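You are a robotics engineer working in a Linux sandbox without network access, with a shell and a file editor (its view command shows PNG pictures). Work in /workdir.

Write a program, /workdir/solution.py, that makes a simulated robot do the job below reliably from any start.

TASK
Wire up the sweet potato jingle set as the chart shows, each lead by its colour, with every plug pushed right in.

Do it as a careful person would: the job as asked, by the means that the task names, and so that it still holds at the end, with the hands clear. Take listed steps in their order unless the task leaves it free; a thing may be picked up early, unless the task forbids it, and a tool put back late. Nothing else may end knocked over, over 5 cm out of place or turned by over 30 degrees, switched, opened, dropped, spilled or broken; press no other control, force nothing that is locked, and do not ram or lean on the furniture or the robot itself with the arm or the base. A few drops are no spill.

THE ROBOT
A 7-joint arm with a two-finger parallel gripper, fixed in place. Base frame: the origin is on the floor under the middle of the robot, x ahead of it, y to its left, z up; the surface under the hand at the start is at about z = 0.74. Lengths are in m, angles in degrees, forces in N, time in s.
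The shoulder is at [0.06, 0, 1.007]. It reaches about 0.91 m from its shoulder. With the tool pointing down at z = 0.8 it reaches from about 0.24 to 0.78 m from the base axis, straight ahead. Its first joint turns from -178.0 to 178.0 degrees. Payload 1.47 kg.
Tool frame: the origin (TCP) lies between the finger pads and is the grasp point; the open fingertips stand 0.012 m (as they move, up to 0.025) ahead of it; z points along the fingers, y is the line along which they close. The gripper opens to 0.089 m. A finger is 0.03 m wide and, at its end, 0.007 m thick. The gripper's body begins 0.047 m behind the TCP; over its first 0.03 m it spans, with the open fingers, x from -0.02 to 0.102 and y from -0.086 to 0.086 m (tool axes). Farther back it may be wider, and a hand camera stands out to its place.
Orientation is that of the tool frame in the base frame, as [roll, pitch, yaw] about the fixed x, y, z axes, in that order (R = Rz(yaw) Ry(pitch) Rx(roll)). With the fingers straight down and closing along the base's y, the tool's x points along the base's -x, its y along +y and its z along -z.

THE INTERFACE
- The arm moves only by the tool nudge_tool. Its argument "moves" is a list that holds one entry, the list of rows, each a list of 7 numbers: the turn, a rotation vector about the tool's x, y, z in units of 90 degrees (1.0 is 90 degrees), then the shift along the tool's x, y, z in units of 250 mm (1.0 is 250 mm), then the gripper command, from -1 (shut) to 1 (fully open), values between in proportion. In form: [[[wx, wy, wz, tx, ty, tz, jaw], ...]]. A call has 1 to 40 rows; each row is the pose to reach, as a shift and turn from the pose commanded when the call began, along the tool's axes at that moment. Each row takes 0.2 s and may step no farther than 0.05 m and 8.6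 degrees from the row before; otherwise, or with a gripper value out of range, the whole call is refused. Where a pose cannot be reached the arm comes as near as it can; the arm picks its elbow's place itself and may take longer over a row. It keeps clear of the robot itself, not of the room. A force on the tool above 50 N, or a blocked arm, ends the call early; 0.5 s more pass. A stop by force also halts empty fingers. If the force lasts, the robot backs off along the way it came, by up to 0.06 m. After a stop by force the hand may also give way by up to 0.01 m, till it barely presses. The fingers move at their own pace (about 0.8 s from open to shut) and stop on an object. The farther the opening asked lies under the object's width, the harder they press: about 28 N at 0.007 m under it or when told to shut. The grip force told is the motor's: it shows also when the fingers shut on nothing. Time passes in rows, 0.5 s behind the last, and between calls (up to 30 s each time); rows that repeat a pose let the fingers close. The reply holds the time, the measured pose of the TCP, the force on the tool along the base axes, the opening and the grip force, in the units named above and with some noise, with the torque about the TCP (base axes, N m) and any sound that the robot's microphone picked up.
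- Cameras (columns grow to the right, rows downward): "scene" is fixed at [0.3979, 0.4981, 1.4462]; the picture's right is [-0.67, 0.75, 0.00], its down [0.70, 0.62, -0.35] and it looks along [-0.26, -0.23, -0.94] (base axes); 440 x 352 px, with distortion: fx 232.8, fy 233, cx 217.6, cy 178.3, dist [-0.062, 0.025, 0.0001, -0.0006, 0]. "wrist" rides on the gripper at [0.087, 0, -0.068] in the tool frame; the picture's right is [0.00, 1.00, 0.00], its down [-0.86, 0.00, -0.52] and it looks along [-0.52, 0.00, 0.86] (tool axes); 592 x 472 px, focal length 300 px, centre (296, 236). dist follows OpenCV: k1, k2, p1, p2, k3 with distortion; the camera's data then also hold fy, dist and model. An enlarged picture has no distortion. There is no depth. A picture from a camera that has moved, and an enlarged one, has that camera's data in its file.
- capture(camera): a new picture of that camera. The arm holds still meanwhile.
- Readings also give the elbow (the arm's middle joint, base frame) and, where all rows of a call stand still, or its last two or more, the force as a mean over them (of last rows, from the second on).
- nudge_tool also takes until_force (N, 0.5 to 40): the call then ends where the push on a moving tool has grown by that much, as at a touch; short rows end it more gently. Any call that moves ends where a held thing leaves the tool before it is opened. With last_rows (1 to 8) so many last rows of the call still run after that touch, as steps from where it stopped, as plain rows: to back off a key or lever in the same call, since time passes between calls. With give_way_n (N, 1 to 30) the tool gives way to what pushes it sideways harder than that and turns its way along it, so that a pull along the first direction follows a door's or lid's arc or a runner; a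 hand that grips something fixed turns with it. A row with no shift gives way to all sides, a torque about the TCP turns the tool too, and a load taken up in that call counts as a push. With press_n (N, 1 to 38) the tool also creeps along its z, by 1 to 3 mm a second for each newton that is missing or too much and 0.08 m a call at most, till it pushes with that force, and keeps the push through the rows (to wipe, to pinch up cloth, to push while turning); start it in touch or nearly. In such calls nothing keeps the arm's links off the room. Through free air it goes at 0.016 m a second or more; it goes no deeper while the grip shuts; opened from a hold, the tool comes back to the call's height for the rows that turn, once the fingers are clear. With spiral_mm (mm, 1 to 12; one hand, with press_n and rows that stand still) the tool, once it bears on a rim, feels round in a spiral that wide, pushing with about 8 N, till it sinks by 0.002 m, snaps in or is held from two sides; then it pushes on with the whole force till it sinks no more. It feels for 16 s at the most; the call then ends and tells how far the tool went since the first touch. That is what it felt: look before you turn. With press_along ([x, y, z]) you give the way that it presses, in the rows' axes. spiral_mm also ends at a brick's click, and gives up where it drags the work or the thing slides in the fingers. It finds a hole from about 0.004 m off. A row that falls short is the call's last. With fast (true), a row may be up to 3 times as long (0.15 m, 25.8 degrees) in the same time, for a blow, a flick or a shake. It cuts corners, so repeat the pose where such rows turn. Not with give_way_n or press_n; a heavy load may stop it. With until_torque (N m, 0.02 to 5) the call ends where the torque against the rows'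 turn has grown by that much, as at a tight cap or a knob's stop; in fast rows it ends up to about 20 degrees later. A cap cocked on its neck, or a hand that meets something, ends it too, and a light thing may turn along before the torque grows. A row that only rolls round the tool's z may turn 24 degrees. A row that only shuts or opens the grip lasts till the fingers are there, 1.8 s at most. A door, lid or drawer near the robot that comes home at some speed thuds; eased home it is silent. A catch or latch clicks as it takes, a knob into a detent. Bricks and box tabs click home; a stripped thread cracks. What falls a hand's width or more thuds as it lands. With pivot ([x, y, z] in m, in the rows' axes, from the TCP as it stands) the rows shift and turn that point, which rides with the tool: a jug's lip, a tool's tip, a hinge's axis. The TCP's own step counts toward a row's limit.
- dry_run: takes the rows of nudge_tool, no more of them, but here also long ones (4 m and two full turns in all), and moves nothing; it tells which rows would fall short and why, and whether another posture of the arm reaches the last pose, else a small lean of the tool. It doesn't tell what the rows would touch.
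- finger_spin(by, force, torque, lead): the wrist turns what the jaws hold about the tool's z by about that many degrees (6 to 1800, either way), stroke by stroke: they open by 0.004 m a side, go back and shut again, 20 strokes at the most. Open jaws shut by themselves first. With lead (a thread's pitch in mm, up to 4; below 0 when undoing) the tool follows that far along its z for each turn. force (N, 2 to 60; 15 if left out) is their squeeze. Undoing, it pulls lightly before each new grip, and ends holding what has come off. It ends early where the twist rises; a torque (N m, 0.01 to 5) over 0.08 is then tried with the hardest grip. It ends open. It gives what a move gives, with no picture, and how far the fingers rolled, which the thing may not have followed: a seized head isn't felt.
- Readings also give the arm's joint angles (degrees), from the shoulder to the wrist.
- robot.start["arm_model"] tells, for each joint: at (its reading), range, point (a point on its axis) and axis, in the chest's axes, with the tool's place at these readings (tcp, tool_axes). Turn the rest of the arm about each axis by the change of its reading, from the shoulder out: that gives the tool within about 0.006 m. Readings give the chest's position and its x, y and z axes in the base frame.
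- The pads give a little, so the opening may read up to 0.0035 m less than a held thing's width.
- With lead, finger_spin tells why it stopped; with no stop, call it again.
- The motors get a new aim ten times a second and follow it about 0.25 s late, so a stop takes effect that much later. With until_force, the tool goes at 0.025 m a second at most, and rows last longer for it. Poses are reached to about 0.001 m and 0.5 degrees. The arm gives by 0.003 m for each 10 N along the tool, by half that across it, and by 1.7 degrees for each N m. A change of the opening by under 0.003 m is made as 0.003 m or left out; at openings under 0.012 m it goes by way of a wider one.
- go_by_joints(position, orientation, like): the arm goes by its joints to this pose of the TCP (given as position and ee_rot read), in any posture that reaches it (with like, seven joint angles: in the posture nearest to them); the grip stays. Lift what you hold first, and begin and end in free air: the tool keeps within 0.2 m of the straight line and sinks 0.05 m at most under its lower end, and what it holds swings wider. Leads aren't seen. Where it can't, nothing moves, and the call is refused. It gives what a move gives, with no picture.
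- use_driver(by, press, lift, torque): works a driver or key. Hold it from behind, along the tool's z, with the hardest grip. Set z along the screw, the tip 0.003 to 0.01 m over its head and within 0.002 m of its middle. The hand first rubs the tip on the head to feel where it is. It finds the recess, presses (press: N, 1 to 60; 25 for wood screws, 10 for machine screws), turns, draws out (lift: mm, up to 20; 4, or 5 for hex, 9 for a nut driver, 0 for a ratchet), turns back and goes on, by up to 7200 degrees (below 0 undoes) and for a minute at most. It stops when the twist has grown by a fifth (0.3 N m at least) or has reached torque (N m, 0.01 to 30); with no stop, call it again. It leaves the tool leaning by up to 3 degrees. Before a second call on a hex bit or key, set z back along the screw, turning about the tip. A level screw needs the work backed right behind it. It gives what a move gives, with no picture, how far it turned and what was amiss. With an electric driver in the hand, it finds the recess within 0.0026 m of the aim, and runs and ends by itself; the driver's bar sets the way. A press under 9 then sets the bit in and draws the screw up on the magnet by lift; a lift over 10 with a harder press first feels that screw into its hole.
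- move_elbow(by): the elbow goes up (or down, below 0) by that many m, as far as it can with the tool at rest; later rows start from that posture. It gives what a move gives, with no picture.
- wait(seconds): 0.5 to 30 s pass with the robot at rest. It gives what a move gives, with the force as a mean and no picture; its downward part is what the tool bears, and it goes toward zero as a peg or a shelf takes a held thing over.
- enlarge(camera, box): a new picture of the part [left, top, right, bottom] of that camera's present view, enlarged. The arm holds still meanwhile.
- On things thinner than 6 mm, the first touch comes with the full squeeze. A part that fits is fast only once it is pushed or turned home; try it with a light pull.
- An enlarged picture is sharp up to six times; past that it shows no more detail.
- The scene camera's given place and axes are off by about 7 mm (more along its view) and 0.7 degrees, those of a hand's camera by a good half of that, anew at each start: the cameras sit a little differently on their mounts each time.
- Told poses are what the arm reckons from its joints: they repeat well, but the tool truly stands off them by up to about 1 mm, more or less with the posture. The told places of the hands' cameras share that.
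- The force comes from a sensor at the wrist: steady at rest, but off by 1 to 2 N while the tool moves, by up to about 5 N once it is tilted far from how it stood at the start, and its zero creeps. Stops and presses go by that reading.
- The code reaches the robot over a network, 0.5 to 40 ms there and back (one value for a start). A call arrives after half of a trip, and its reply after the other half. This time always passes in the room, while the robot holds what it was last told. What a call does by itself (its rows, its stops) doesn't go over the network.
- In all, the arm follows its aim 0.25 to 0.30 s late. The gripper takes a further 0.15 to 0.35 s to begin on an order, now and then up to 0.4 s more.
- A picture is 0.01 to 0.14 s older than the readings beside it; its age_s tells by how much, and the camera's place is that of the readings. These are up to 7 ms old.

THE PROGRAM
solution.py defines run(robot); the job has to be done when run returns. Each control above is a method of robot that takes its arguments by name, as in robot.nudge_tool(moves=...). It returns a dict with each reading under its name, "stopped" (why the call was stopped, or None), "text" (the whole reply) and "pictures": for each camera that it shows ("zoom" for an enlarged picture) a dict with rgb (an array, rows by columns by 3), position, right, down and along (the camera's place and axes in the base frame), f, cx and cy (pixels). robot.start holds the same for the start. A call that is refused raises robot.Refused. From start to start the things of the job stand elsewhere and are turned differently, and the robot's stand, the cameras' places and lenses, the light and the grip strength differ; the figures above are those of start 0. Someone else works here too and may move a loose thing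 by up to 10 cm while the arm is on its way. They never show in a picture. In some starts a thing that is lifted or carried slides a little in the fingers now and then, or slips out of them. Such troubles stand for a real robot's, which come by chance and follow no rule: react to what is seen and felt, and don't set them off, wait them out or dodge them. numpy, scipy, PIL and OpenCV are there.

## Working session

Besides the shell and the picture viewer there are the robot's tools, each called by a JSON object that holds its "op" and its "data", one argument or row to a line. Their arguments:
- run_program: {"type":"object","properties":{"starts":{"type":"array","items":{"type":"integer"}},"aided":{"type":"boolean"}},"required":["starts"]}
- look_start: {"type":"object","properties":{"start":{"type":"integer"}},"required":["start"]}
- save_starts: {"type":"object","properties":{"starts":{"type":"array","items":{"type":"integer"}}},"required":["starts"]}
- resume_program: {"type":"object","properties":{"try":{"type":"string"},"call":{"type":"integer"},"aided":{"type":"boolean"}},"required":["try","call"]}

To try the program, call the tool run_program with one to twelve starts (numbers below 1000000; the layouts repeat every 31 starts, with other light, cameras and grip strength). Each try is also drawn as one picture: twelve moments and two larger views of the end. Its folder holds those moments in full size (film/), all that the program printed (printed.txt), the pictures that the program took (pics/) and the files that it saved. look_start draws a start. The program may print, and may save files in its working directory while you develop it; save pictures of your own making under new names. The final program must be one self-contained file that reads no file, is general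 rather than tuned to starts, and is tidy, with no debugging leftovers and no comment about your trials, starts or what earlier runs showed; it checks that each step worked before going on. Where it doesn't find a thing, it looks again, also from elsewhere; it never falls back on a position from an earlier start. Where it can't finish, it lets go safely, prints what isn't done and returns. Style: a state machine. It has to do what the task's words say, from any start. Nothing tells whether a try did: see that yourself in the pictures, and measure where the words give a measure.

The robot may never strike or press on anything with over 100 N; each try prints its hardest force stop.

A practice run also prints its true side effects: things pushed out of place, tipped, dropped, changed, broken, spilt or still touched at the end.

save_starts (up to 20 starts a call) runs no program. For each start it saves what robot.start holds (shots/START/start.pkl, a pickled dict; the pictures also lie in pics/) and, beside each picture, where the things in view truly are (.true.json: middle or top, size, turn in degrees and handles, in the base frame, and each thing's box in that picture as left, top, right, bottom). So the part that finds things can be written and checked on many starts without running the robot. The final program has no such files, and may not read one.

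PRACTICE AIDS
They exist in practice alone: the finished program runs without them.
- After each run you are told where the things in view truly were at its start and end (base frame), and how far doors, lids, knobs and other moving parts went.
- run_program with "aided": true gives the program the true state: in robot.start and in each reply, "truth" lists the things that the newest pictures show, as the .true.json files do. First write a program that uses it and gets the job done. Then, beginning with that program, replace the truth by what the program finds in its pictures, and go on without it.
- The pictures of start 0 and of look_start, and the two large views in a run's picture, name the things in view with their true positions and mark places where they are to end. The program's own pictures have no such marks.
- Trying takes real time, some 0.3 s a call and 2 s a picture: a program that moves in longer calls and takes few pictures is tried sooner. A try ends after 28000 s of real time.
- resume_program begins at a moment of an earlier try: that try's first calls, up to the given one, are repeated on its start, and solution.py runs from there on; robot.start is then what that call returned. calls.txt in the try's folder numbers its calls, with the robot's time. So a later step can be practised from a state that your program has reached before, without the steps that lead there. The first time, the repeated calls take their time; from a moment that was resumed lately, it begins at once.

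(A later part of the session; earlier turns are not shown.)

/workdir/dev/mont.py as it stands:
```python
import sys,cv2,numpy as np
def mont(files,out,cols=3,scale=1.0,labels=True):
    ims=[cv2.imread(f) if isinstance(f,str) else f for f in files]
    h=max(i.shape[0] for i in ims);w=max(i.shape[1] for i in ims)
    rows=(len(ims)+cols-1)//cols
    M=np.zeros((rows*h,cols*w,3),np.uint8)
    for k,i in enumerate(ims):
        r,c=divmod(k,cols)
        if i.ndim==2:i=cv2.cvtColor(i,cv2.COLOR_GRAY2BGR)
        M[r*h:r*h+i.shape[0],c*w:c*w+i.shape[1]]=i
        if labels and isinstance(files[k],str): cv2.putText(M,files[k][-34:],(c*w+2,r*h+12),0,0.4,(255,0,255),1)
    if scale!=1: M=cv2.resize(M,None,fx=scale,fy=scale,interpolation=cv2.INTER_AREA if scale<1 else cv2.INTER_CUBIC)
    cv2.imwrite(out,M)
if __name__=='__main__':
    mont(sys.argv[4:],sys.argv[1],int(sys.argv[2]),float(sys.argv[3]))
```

{"op": "run_program", "data": {
  "starts": [1,3,4,6,7,10,13,25,27,29],
  "aided": true
}}

```text
start 1: the program ran to its end; ended at 86 s after 86 calls; force stops 0; side effects: none; picture: runs/011_start1/film.png
truly, at the start (base frame, m): red lead middle [0.076, 0.408, 0.743]; red plug middle [0.203, 0.339, 0.747], turned -108.0 degrees; red plug middle [0.219, 0.388, 0.747], turned -108.0 degrees; green lead middle [0.547, 0.208, 0.743]; green plug middle [0.418, 0.279, 0.747], turned 51.0 degrees; green plug middle [0.451, 0.319, 0.747], turned 51.0 degrees; blue lead middle [0.263, 0.453, 0.743]; blue plug middle [0.354, 0.337, 0.747], turned -132.0 degrees; blue plug middle [0.388, 0.375, 0.747], turned -132.0 degrees; yellow lead middle [0.398, 0.033, 0.74]; yellow plug middle [0.327, 0.159, 0.747], turned 19.0 degrees; yellow plug middle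 [0.376, 0.175, 0.747], turned 19.0 degrees
truly, at the end (base frame, m): red lead middle [0.076, 0.408, 0.743]; red plug middle [0.203, 0.339, 0.747], turned -108.0 degrees; red plug middle [0.219, 0.388, 0.747], turned -108.0 degrees; green lead middle [0.547, 0.208, 0.743]; green plug middle [0.418, 0.279, 0.747], turned 51.0 degrees; green plug middle [0.451, 0.319, 0.747], turned 51.0 degrees; blue lead middle [0.263, 0.453, 0.743]; blue plug middle [0.354, 0.337, 0.747], turned -132.0 degrees; blue plug middle [0.388, 0.375, 0.747], turned -132.0 degrees; yellow lead middle [0.398, 0.033, 0.74]; yellow plug middle [0.327, 0.159, 0.747], turned 19.0 degrees; yellow plug middle [0.376, 0.175, 0.747], turned 19.0 degrees
P 0.60 -0.05 R 0.659 [-1.2711 -3.3441  3.1956 -0.2209 -0.3506  0.2128]

start 3: the program ran to its end; ended at 74 s after 72 calls; force stops 0; side effects: none; picture: runs/011_start3/film.png
truly, at the start (base frame, m): red lead middle [-0.003, 0.479, 0.742]; red plug middle [0.135, 0.433, 0.747], turned -98.0 degrees; red plug middle [0.142, 0.485, 0.747], turned -98.0 degrees; green lead middle [0.517, 0.224, 0.743]; green plug middle [0.388, 0.284, 0.747], turned 64.0 degrees; green plug middle [0.411, 0.33, 0.747], turned 64.0 degrees; blue lead middle [0.16, 0.559, 0.743]; blue plug middle [0.216, 0.423, 0.747], turned -148.0 degrees; blue plug middle [0.26, 0.451, 0.747], turned -148.0 degrees; yellow lead middle [0.397, 0.203, 0.743]; yellow plug middle [0.298, 0.291, 0.747], turned 57.0 degrees; yellow plug middle [0.326, 0.335, 0.747], turned 57.0 degrees
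truly, at the end (base frame, m): red lead middle [-0.003, 0.479, 0.742]; red plug middle [0.135, 0.433, 0.747], turned -98.0 degrees; red plug middle [0.142, 0.485, 0.747], turned -98.0 degrees; green lead middle [0.517, 0.224, 0.743]; green plug middle [0.388, 0.284, 0.747], turned 64.0 degrees; green plug middle [0.411, 0.33, 0.747], turned 64.0 degrees; blue lead middle [0.16, 0.559, 0.743]; blue plug middle [0.216, 0.423, 0.747], turned -148.0 degrees; blue plug middle [0.26, 0.451, 0.747], turned -148.0 degrees; yellow lead middle [0.397, 0.203, 0.743]; yellow plug middle [0.298, 0.291, 0.747], turned 57.0 degrees; yellow plug middle [0.326, 0.335, 0.747], turned 57.0 degrees; wiring chart middle [0.565, 0.645, 0.873], turned -46.0 degrees
P 0.60 0.04 R 0.709 [ 0.7438  0.4064  5.9634 -0.2104 -0.5893 -0.3157]

start 4: the program ran to its end; ended at 72 s after 66 calls; force stops 0; side effects: none; picture: runs/011_start4/film.png
truly, at the start (base frame, m): red lead middle [0.148, 0.589, 0.743]; red plug middle [0.192, 0.451, 0.747], turned -152.0 degrees; red plug middle [0.238, 0.476, 0.747], turned -152.0 degrees; green lead middle [0.608, 0.268, 0.743]; green plug middle [0.476, 0.333, 0.747], turned 54.0 degrees; green plug middle [0.506, 0.375, 0.747], turned 54.0 degrees; blue lead middle [0.322, 0.585, 0.743]; blue plug middle [0.384, 0.457, 0.747], turned -153.0 degrees; blue plug middle [0.43, 0.481, 0.747], turned -153.0 degrees; yellow lead middle [0.486, 0.268, 0.743]; yellow plug middle [0.347, 0.309, 0.747], turned 63.0 degrees; yellow plug middle [0.371, 0.356, 0.747], turned 63.0 degrees
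truly, at the end (base frame, m): red lead middle [0.148, 0.589, 0.743]; red plug middle [0.192, 0.451, 0.747], turned -152.0 degrees; red plug middle [0.238, 0.476, 0.747], turned -152.0 degrees; green lead middle [0.608, 0.268, 0.743]; green plug middle [0.476, 0.333, 0.747], turned 54.0 degrees; green plug middle [0.506, 0.375, 0.747], turned 54.0 degrees; blue lead middle [0.322, 0.585, 0.743]; blue plug middle [0.384, 0.457, 0.747], turned -153.0 degrees; blue plug middle [0.43, 0.481, 0.747], turned -153.0 degrees; yellow lead middle [0.486, 0.268, 0.743]; yellow plug middle [0.347, 0.309, 0.747], turned 63.0 degrees; yellow plug middle [0.371, 0.356, 0.747], turned 63.0 degrees; wiring chart middle [0.613, 0.732, 0.873], turned -44.0 degrees
P 0.70 0.04 R 0.792 [-3.6727 -2.6243 -7.302   0.218  -0.3835  0.0902]

start 6: the program ran to its end; ended at 77 s after 72 calls; force stops 0; side effects: none; picture: runs/011_start6/film.png
truly, at the start (base frame, m): red lead middle [0.109, 0.475, 0.741]; red plug middle [0.229, 0.393, 0.747], turned -114.0 degrees; red plug middle [0.25, 0.441, 0.747], turned -114.0 degrees; green lead middle [0.498, 0.341, 0.743]; green plug middle [0.378, 0.425, 0.747], turned 45.0 degrees; green plug middle [0.415, 0.462, 0.747], turned 45.0 degrees; blue lead middle [0.286, 0.658, 0.743]; blue plug middle [0.334, 0.533, 0.747], turned -167.0 degrees; blue plug middle [0.385, 0.545, 0.747], turned -167.0 degrees; yellow lead middle [0.439, 0.167, 0.743]; yellow plug middle [0.337, 0.27, 0.747], turned 35.0 degrees; yellow plug middle [0.38, 0.299, 0.747], turned 35.0 degrees
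truly, at the end (base frame, m): red lead middle [0.109, 0.475, 0.741]; red plug middle [0.229, 0.393, 0.747], turned -114.0 degrees; red plug middle [0.25, 0.441, 0.747], turned -114.0 degrees; green lead middle [0.498, 0.341, 0.743]; green plug middle [0.378, 0.425, 0.747], turned 45.0 degrees; green plug middle [0.415, 0.462, 0.747], turned 45.0 degrees; blue lead middle [0.286, 0.658, 0.743]; blue plug middle [0.334, 0.533, 0.747], turned -167.0 degrees; blue plug middle [0.385, 0.545, 0.747], turned -167.0 degrees; yellow lead middle [0.439, 0.167, 0.743]; yellow plug middle [0.337, 0.27, 0.747], turned 35.0 degrees; yellow plug middle [0.38, 0.299, 0.747], turned 35.0 degrees; wiring chart middle [0.593, 0.733, 0.873], turned -42.0 degrees
P 0.70 0.05 R 0.792 [ 1.4816  0.207  -1.2091  0.0351 -0.1272  0.0668]

start 7: the program ran to its end; ended at 78 s after 72 calls; force stops 0; side effects: none; picture: runs/011_start7/film.png
truly, at the start (base frame, m): red lead middle [0.147, 0.447, 0.743]; red plug middle [0.175, 0.305, 0.747], turned -159.0 degrees; red plug middle [0.223, 0.324, 0.747], turned -159.0 degrees; green lead middle [0.462, 0.172, 0.743]; green plug middle [0.371, 0.287, 0.747], turned 28.0 degrees; green plug middle [0.417, 0.312, 0.747], turned 28.0 degrees; blue lead middle [0.257, 0.598, 0.764]; blue plug middle [0.255, 0.459, 0.747], turned -172.0 degrees; blue plug middle [0.307, 0.466, 0.747], turned -172.0 degrees; yellow lead middle [0.389, 0.218, 0.744]; yellow plug middle [0.29, 0.285, 0.747], turned 78.0 degrees; yellow plug middle [0.301, 0.336, 0.747], turned 78.0 degrees; wiring chart middle [0.59, 0.635, 0.873], turned -44.0 degrees
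truly, at the end (base frame, m): red lead middle [0.147, 0.447, 0.743]; red plug middle [0.175, 0.305, 0.747], turned -159.0 degrees; red plug middle [0.223, 0.324, 0.747], turned -159.0 degrees; green lead middle [0.462, 0.172, 0.743]; green plug middle [0.371, 0.287, 0.747], turned 28.0 degrees; green plug middle [0.417, 0.312, 0.747], turned 28.0 degrees; blue lead middle [0.257, 0.598, 0.764]; blue plug middle [0.255, 0.459, 0.747], turned -172.0 degrees; yellow lead middle [0.389, 0.218, 0.744]; yellow plug middle [0.29, 0.285, 0.747], turned 78.0 degrees; yellow plug middle [0.301, 0.336, 0.747], turned 78.0 degrees; wiring chart middle [0.59, 0.635, 0.873], turned -44.0 degrees
P 0.60 0.04 R 0.713 [ 1.0825 -6.3125 -3.1809 -0.1185  0.1472 -0.1213]

start 10: the program ran to its end; ended at 77 s after 72 calls; force stops 0; side effects: none; picture: runs/011_start10/film.png
truly, at the start (base frame, m): red lead middle [0.151, 0.607, 0.744]; red plug middle [0.169, 0.464, 0.747], turned -163.0 degrees; red plug middle [0.218, 0.479, 0.747], turned -162.0 degrees; green lead middle [0.611, 0.241, 0.743]; green plug middle [0.478, 0.282, 0.747], turned 76.0 degrees; green plug middle [0.491, 0.332, 0.747], turned 76.0 degrees; blue lead middle [0.212, 0.484, 0.743]; blue plug middle [0.301, 0.365, 0.747], turned -133.0 degrees; blue plug middle [0.335, 0.405, 0.747], turned -132.0 degrees; yellow lead middle [0.49, 0.234, 0.743]; yellow plug middle [0.346, 0.243, 0.747], turned 76.0 degrees; yellow plug middle [0.358, 0.293, 0.747], turned 76.0 degrees
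truly, at the end (base frame, m): red lead middle [0.151, 0.607, 0.744]; red plug middle [0.169, 0.464, 0.747], turned -163.0 degrees; red plug middle [0.218, 0.479, 0.747], turned -162.0 degrees; green lead middle [0.611, 0.241, 0.743]; green plug middle [0.478, 0.282, 0.747], turned 76.0 degrees; green plug middle [0.491, 0.332, 0.747], turned 76.0 degrees; blue lead middle [0.212, 0.484, 0.743]; blue plug middle [0.301, 0.365, 0.747], turned -133.0 degrees; blue plug middle [0.335, 0.405, 0.747], turned -132.0 degrees; yellow lead middle [0.49, 0.234, 0.743]; yellow plug middle [0.346, 0.243, 0.747], turned 76.0 degrees; yellow plug middle [0.358, 0.293, 0.747], turned 76.0 degrees; wiring chart middle [0.647, 0.609, 0.873], turned -46.0 degrees
P 0.65 0.00 R 0.735 [ 1.575  -4.9709 -0.0869  0.2862  0.089  -0.0415]

start 13: the program ran to its end; ended at 75 s after 72 calls; force stops 0; side effects: none; picture: runs/011_start13/film.png
truly, at the start (base frame, m): red lead middle [0.08, 0.491, 0.743]; red plug middle [0.208, 0.419, 0.747], turned -108.0 degrees; red plug middle [0.224, 0.477, 0.747], turned -108.0 degrees; green lead middle [0.513, 0.298, 0.743]; green plug middle [0.4, 0.393, 0.747], turned 40.0 degrees; green plug middle [0.44, 0.426, 0.747], turned 40.0 degrees; blue lead middle [0.193, 0.492, 0.743]; blue plug middle [0.292, 0.385, 0.747], turned -121.0 degrees; blue plug middle [0.325, 0.425, 0.747], turned -127.0 degrees; yellow lead middle [0.522, 0.082, 0.743]; yellow plug middle [0.423, 0.187, 0.747], turned 33.0 degrees; yellow plug middle [0.467, 0.215, 0.747], turned 33.0 degrees
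truly, at the end (base frame, m): red lead middle [0.08, 0.491, 0.743]; red plug middle [0.208, 0.419, 0.747], turned -108.0 degrees; red plug middle [0.224, 0.477, 0.747], turned -108.0 degrees; green lead middle [0.513, 0.298, 0.743]; green plug middle [0.4, 0.393, 0.747], turned 40.0 degrees; green plug middle [0.44, 0.426, 0.747], turned 40.0 degrees; blue lead middle [0.193, 0.492, 0.743]; blue plug middle [0.292, 0.385, 0.747], turned -121.0 degrees; blue plug middle [0.325, 0.425, 0.747], turned -127.0 degrees; yellow lead middle [0.522, 0.082, 0.743]; yellow plug middle [0.423, 0.187, 0.747], turned 33.0 degrees; yellow plug middle [0.467, 0.215, 0.747], turned 33.0 degrees
P 0.65 -0.01 R 0.726 [ 2.4595  0.3136  0.2791  0.2181 -0.3964 -0.3007]

start 25: the program ran to its end; ended at 54 s after 42 calls; force stops 0; side effects: none; picture: runs/011_start25/film.png
truly, at the start (base frame, m): red lead middle [0.177, 0.579, 0.743]; red plug middle [0.235, 0.45, 0.747], turned -142.0 degrees; red plug middle [0.277, 0.472, 0.747], turned -140.0 degrees; green lead middle [0.575, 0.23, 0.743]; green plug middle [0.49, 0.35, 0.747], turned 25.0 degrees; green plug middle [0.537, 0.372, 0.747], turned 25.0 degrees; blue lead middle [0.256, 0.502, 0.743]; blue plug middle [0.351, 0.385, 0.747], turned -131.0 degrees; blue plug middle [0.379, 0.429, 0.747], turned -134.0 degrees; yellow lead middle [0.638, 0.169, 0.744]; yellow plug middle [0.553, 0.288, 0.747], turned 47.0 degrees
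truly, at the end (base frame, m): red lead middle [0.177, 0.579, 0.743]; green lead middle [0.575, 0.23, 0.743]; green plug middle [0.537, 0.372, 0.747], turned 25.0 degrees; blue lead middle [0.256, 0.502, 0.743]; yellow lead middle [0.638, 0.169, 0.744]; yellow plug middle [0.519, 0.247, 0.747], turned 42.0 degrees; yellow plug middle [0.553, 0.288, 0.747], turned 47.0 degrees; wiring chart middle [0.677, 0.588, 0.873], turned -44.0 degrees
Traceback (most recent call last):
  File "solution.py", line 551, in run
    try: _run(Spy(robot))
         ~~~~^^^^^^^^^^^^
  File "solution.py", line 511, in run
    hand.look(); T=[(c,truth_plugs(c)[0]) for c in COLOURS]
                       ~~~~~~~~~~~~~~^^^
IndexError: list index out of range

start 27: the program ran to its end; ended at 87 s after 59 calls; force stops 0; side effects: none; picture: runs/011_start27/film.png
truly, at the start (base frame, m): red lead middle [0.135, 0.679, 0.743]; red plug middle [0.217, 0.559, 0.747], turned -135.0 degrees; red plug middle [0.254, 0.596, 0.747], turned -135.0 degrees; green lead middle [0.538, 0.346, 0.743]; green plug middle [0.422, 0.435, 0.747], turned 42.0 degrees; green plug middle [0.46, 0.47, 0.747], turned 42.0 degrees; blue lead middle [0.223, 0.593, 0.744]; blue plug middle [0.295, 0.466, 0.747], turned -140.0 degrees; blue plug middle [0.335, 0.499, 0.747], turned -140.0 degrees; yellow lead middle [0.412, 0.194, 0.742]; yellow plug middle [0.365, 0.331, 0.747], turned 9.0 degrees; yellow plug middle [0.417, 0.338, 0.747], turned 9.0 degrees
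truly, at the end (base frame, m): red lead middle [0.135, 0.679, 0.743]; red plug middle [0.217, 0.559, 0.747], turned -135.0 degrees; red plug middle [0.254, 0.596, 0.747], turned -135.0 degrees; green lead middle [0.538, 0.346, 0.743]; green plug middle [0.422, 0.435, 0.747], turned 42.0 degrees; green plug middle [0.46, 0.47, 0.747], turned 42.0 degrees; blue lead middle [0.223, 0.593, 0.744]; blue plug middle [0.295, 0.466, 0.747], turned -140.0 degrees; blue plug middle [0.335, 0.499, 0.747], turned -140.0 degrees; yellow lead middle [0.412, 0.194, 0.742]; yellow plug middle [0.365, 0.331, 0.747], turned 9.0 degrees; yellow plug middle [0.417, 0.338, 0.747], turned 9.0 degrees; wiring chart middle [0.667, 0.627, 0.873], turned -50.0 degrees
P 0.71 0.06 R 0.797 [ 1.1514 -4.506   6.0434 -0.0348 -0.1406  0.4081]

start 29: the program ran to its end; ended at 75 s after 72 calls; force stops 0; side effects: none; picture: runs/011_start29/film.png
truly, at the start (base frame, m): red lead middle [0.053, 0.567, 0.745]; red plug middle [0.166, 0.384, 0.747], turned -150.0 degrees; red plug middle [0.147, 0.683, 0.747], turned -102.0 degrees; green lead middle [0.494, 0.223, 0.744]; green plug middle [0.377, 0.323, 0.747], turned 40.0 degrees; green plug middle [0.434, 0.351, 0.747], turned 42.0 degrees; blue lead middle [0.123, 0.523, 0.743]; blue plug middle [0.264, 0.495, 0.747], turned -104.0 degrees; blue plug middle [0.266, 0.51, 0.747], turned -105.0 degrees; yellow lead middle [0.396, 0.264, 0.743]; yellow plug middle [0.255, 0.29, 0.747], turned 70.0 degrees; yellow plug middle [0.271, 0.34, 0.747], turned 71.0 degrees
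truly, at the end (base frame, m): red lead middle [0.053, 0.567, 0.745]; red plug middle [0.166, 0.384, 0.747], turned -150.0 degrees; red plug middle [0.147, 0.683, 0.747], turned -102.0 degrees; green lead middle [0.494, 0.223, 0.744]; green plug middle [0.377, 0.323, 0.747], turned 40.0 degrees; green plug middle [0.434, 0.351, 0.747], turned 42.0 degrees; blue lead middle [0.123, 0.523, 0.743]; blue plug middle [0.264, 0.495, 0.747], turned -104.0 degrees; blue plug middle [0.266, 0.51, 0.747], turned -105.0 degrees; yellow lead middle [0.396, 0.264, 0.743]; yellow plug middle [0.255, 0.29, 0.747], turned 70.0 degrees; yellow plug middle [0.271, 0.34, 0.747], turned 71.0 degrees; wiring chart middle [0.63, 0.599, 0.873], turned -48.0 degrees
P 0.60 -0.01 R 0.683 [-3.0667  2.7871  1.552   0.538  -0.1562  0.0107]
```

```bash
cd /workdir && grep -v pic runs/011_start1/log.txt | cut -c1-420 | head -50; python3 dev/mont.py /tmp/m1.png 6 0.5 runs/011_start{1,7,29,4}/k*_{battery,sensor,player,chart,speaker,lantern}.png
```

```text
  #1 t1/1 0.0772 0.3670 1.1194 a 0 -0 -0 F 0 0 -0 w88.8 q 86 -20 1 112 0 88 -93 
  #2 t5/3 0.2996 0.3572 1.1393 a -130 -26 0 F 0 -0 0 w88.8 q 50 -29 6 125 0 58 6 
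  #4 t9/7 0.2481 0.3986 0.8308 a -40 -10 -0 F 0 0 -0 w88.8 q 69 6 -8 135 18 38 -92 
  #6 t12/9 0.2482 0.3986 0.8310 a -40 -10 -0 F 0 0 -0 w13.7 q 69 6 -8 135 18 38 -92 
mount [-1.2711 -3.3441  3.1956 -0.2209 -0.3506  0.2128]
  #8 t17/13 0.0889 0.4196 1.0298 a 55 24 -0 F -0 -0 -0 w88.4 q 91 -26 1 138 -18 49 -134 
  #10 t18/15 0.2277 0.3636 1.0295 a 45 24 0 F -0 0 0 w88.4 q 83 -32 -12 143 -23 49 -141 
  #12 t20/18 0.2464 0.3526 1.0300 a 20 24 -0 F -0 0 0 w88.4 q 75 -28 -4 138 -25 56 -116 
  #14 t28/27 0.1473 0.5710 0.8910 a 45 24 0 F 0 0 -0 w88.4 q 80 15 4 117 -31 33 -116 
  #16 t30/29 0.2431 0.4660 0.8906 a 45 24 0 F 0 0 0 w88.4 q 69 1 1 137 -26 22 -132 
  #18 t38/35 0.3913 0.3208 0.8900 a 87 24 0 F -0 0 -0 w88.4 q 63 -4 -24 140 32 32 106 
  #19 t41/37 0.3943 0.3190 0.8898 a 23 24 0 F 0 -0 0 w88.4 q -31 -27 80 144 40 23 176  out of reach, approached as far as the arm can: row 9 (row 9: the arm would meet the robot's body; short by 0.001 m and 6.0 degrees)
  #20 t42/37 0.3942 0.3186 0.8898 a 24 24 -0 F -0 0 0 w88.4 q -31 -27 80 144 40 23 176  out of reach, approached as far as the arm can: row 1 (row 1: the arm would meet the robot's body; short by 0.0 m and 8.0 degrees)
  #21 t42/38 0.3942 0.3187 0.8898 a 24 24 -0 F -0 -0 0 w88.4 q -31 -27 80 144 40 23 176  out of reach, approached as far as the arm can: row 1 (row 1: the arm would meet the robot's body; short by 0.0 m and 8.0 degrees)
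  #22 t43/39 0.3942 0.3187 0.8898 a 24 24 -0 F 0 0 0 w88.4 q -31 -27 80 144 40 23 176  out of reach, approached as far as the arm can: row 1 (row 1: the arm would meet the robot's body; short by 0.0 m and 8.0 degrees)
  #23 t44/40 0.3942 0.3187 0.8898 a 24 24 -0 F 0 0 0 w88.4 q -31 -27 80 144 40 23 176  out of reach, approached as far as the arm can: row 1 (row 1: the arm would meet the robot's body; short by 0.0 m and 8.0 degrees)
  #24 t45/41 0.3942 0.3187 0.8898 a 24 24 -0 F -0 -0 0 w88.4 q -31 -27 80 144 40 23 176  out of reach, approached as far as the arm can: row 1 (row 1: the arm would meet the robot's body; short by 0.0 m and 8.0 degrees)
  #25 t46/42 0.3942 0.3187 0.8898 a 24 24 -0 F -0 -0 0 w88.4 q -31 -27 80 144 40 23 176  out of reach, approached as far as the arm can: row 1 (row 1: the arm would meet the robot's body; short by 0.0 m and 8.0 degrees)
  #27 t46/43 0.3942 0.3187 0.8898 a 24 24 -0 F 0 0 0 w88.4 q -31 -27 80 144 40 23 176  out of reach, approached as far as the arm can: row 1 (row 1: the arm would meet the robot's body; short by 0.005 m and 8.0 degrees)
  #28 t47/44 0.3942 0.3187 0.8898 a 24 24 -0 F -0 -0 0 w88.4 q -31 -27 80 144 40 23 176  out of reach, approached as far as the arm can: row 1 (row 1: the arm would meet the robot's body; short by 0.005 m and 8.0 degrees)
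  #29 t48/44 0.3942 0.3187 0.8898 a 24 24 -0 F -0 -0 0 w88.4 q -31 -27 80 144 40 23 176  out of reach, approached as far as the arm can: row 1 (row 1: the arm would meet the robot's body; short by 0.005 m and 8.0 degrees)
  #30 t49/45 0.3942 0.3187 0.8898 a 24 24 -0 F -0 -0 0 w88.4 q -31 -27 80 144 40 23 176  out of reach, approached as far as the arm can: row 1 (row 1: the arm would meet the robot's body; short by 0.005 m and 8.0 degrees)
  #31 t50/46 0.3942 0.3187 0.8898 a 24 24 -0 F 0 0 0 w88.4 q -31 -27 80 144 40 23 176  out of reach, approached as far as the arm can: row 1 (row 1: the arm would meet the robot's body; short by 0.005 m and 8.0 degrees)
  #32 t50/47 0.3942 0.3187 0.8898 a 24 24 -0 F -0 -0 0 w88.4 q -31 -27 80 144 40 23 176  out of reach, approached as far as the arm can: row 1 (row 1: the arm would meet the robot's body; short by 0.005 m and 8.0 degrees)
  #33 t51/47 0.3942 0.3187 0.8898 a 24 24 -0 F 0 0 0 w88.4 q -31 -27 80 144 40 23 176  out of reach, approached as far as the arm can: row 1 (row 1: the arm would meet the robot's body; short by 0.005 m and 8.0 degrees)
  #34 t52/48 0.3942 0.3187 0.8898 a 24 24 -0 F -0 -0 0 w88.4 q -31 -27 80 144 40 23 176  out of reach, approached as far as the arm can: row 1 (row 1: the arm would meet the robot's body; short by 0.005 m and 8.0 degrees)
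  #36 dry {'stopped': None, 'text': 'every row is in reach', 'every row is in reach': '', 'truth': [{'name': 'red lead', 'centre': [0.076, 0.408, 0.743], 'corners': [[-0.027, 0.423, 0.742], [0.182, 0.345, 0.747], [0.198, 0.395, 0.747], [-0.017, 0.458, 0.742]], 'top_z': 0.747}, {'name': 'red plug', 'centre': [0.203, 0.339, 0.747], 'size': [0.014, 0.014, 0.048], 'yaw': -108.0, 'tilt': 90, 'foot_top_z': [0.74, 0.754]}, 
  #37 dry {'stopped': None, 'text': 'every row is in reach', 'every row is in reach': '', 'truth': [{'name': 'red lead', 'centre': [0.076, 0.408, 0.743], 'corners': [[-0.027, 0.423, 0.742], [0.182, 0.345, 0.747], [0.198, 0.395, 0.747], [-0.017, 0.458, 0.742]], 'top_z': 0.747}, {'name': 'red plug', 'centre': [0.203, 0.339, 0.747], 'size': [0.014, 0.014, 0.048], 'yaw': -108.0, 'tilt': 90, 'foot_top_z': [0.74, 0.754]}, 
  #38 t53/50 0.3942 0.3187 0.8898 a 24 24 -0 F 0 0 0 w88.4 q -31 -27 80 144 40 23 176  out of reach, approached as far as the arm can: row 1 (row 1: the arm would meet the robot's body; short by 0.005 m and 8.0 degrees)
  #39 t54/50 0.3942 0.3187 0.8898 a 24 24 -0 F 0 -0 0 w88.4 q -31 -27 80 144 40 23 176  out of reach, approached as far as the arm can: row 1 (row 1: the arm would meet the robot's body; short by 0.005 m and 8.0 degrees)
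  #40 t54/51 0.3942 0.3187 0.8898 a 24 24 -0 F 0 0 0 w88.4 q -31 -27 80 144 40 23 176  out of reach, approached as far as the arm can: row 1 (row 1: the arm would meet the robot's body; short by 0.005 m and 8.0 degrees)
  #41 t55/52 0.3942 0.3187 0.8898 a 24 24 -0 F 0 -0 0 w88.4 q -31 -27 80 144 40 23 176  out of reach, approached as far as the arm can: row 1 (row 1: the arm would meet the robot's body; short by 0.005 m and 8.0 degrees)
  #42 t56/52 0.3942 0.3187 0.8898 a 24 24 -0 F -0 -0 0 w88.4 q -31 -27 80 144 40 23 176  out of reach, approached as far as the arm can: row 1 (row 1: the arm would meet the robot's body; short by 0.005 m and 8.0 degrees)
  #43 t57/53 0.3942 0.3187 0.8898 a 24 24 -0 F 0 0 0 w88.4 q -31 -27 80 144 40 23 176  out of reach, approached as far as the arm can: row 1 (row 1: the arm would meet the robot's body; short by 0.005 m and 8.0 degrees)
  #44 t58/54 0.3942 0.3187 0.8898 a 24 24 -0 F -0 -0 0 w88.4 q -31 -27 80 144 40 23 176  out of reach, approached as far as the arm can: row 1 (row 1: the arm would meet the robot's body; short by 0.005 m and 8.0 degrees)
  #45 t58/54 0.3942 0.3187 0.8898 a 24 24 -0 F 0 0 0 w88.4 q -31 -27 80 144 40 23 176  out of reach, approached as far as the arm can: row 1 (row 1: the arm would meet the robot's body; short by 0.005 m and 8.0 degrees)
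  #47 t59/56 0.3942 0.3187 0.8898 a 24 24 -0 F -0 -0 0 w88.4 q -31 -27 80 144 40 23 176  out of reach, approached as far as the arm can: row 1 (row 1: the arm would meet the robot's body; short by 0.008 m and 8.0 degrees)
  #48 t60/57 0.3942 0.3187 0.8898 a 24 24 -0 F -0 -0 0 w88.4 q -31 -27 80 144 40 23 176  out of reach, approached as far as the arm can: row 1 (row 1: the arm would meet the robot's body; short by 0.008 m and 8.0 degrees)
  #49 t61/57 0.3943 0.3187 0.8898 a 24 24 -0 F 0 0 0 w88.4 q -31 -27 80 144 40 23 176  out of reach, approached as far as the arm can: row 1 (row 1: the arm would meet the robot's body; short by 0.008 m and 8.0 degrees)
  #50 t62/58 0.3942 0.3187 0.8898 a 24 24 -0 F -0 -0 0 w88.4 q -31 -27 80 144 40 23 176  out of reach, approached as far as the arm can: row 1 (row 1: the arm would meet the robot's body; short by 0.008 m and 8.0 degrees)
  #51 t62/59 0.3942 0.3187 0.8898 a 24 24 -0 F 0 0 0 w88.4 q -31 -27 80 144 40 23 176  out of reach, approached as far as the arm can: row 1 (row 1: the arm would meet the robot's body; short by 0.008 m and 8.0 degrees)
  #52 t63/59 0.3942 0.3187 0.8898 a 24 24 -0 F -0 0 0 w88.4 q -31 -27 80 144 40 23 176  out of reach, approached as far as the arm can: row 1 (row 1: the arm would meet the robot's body; short by 0.008 m and 8.0 degrees)
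  #53 t64/60 0.3942 0.3187 0.8898 a 24 24 -0 F -0 0 0 w88.4 q -31 -27 80 144 40 23 176  out of reach, approached as far as the arm can: row 1 (row 1: the arm would meet the robot's body; short by 0.008 m and 8.0 degrees)
  #54 t65/61 0.3942 0.3187 0.8898 a 24 24 -0 F -0 -0 0 w88.4 q -31 -27 80 144 40 23 176  out of reach, approached as far as the arm can: row 1 (row 1: the arm would meet the robot's body; short by 0.008 m and 8.0 degrees)
  #56 t66/62 0.3942 0.3187 0.8898 a 24 24 -0 F -0 -0 0 w88.4 q -31 -27 80 144 40 23 176  out of reach, approached as far as the arm can: row 1 (row 1: the arm would meet the robot's body; short by 0.011 m and 6.0 degrees)
  #63 t67/67 0.3942 0.3187 0.8898 a 24 24 -0 F -0 -0 0 w88.4 q -31 -27 80 144 40 23 176  out of reach, approached as far as the arm can: row 1 (row 1: the arm would meet the robot's body; short by 0.008 m and 6.0 degrees)
  #65 t68/68 0.3942 0.3187 0.8898 a 24 24 -0 F -0 -0 0 w88.4 q -31 -27 80 144 40 23 176  out of reach, approached as far as the arm can: row 1 (row 1: the arm would meet the robot's body; short by 0.024 m and 6.0 degrees)
  #66 t69/69 0.3914 0.3192 0.8895 a 24 24 -0 F -0 -0 0 w33.7 q -30 -27 80 145 40 23 176  out of reach, approached as far as the arm can: row 1 (row 1: the arm would meet the robot's body; short by 0.031 m and 0.0 degrees)
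  #68 t71/71 0.3905 0.3195 0.8896 a 24 24 -0 F -0 -0 0 w88.8 q -30 -27 80 145 40 23 176  out of reach, approached as far as the arm can: row 1 (row 1: the arm would meet the robot's body; short by 0.037 m and 0.0 degrees)
  #69 t71/72 0.3905 0.3194 0.8895 a 24 24 -0 F -0 -0 0 w88.8 q -30 -27 80 145 40 23 176  out of reach, approached as far as the arm can: row 1 (row 1: the arm would meet the robot's body; short by 0.002 m and 6.0 degrees)
```

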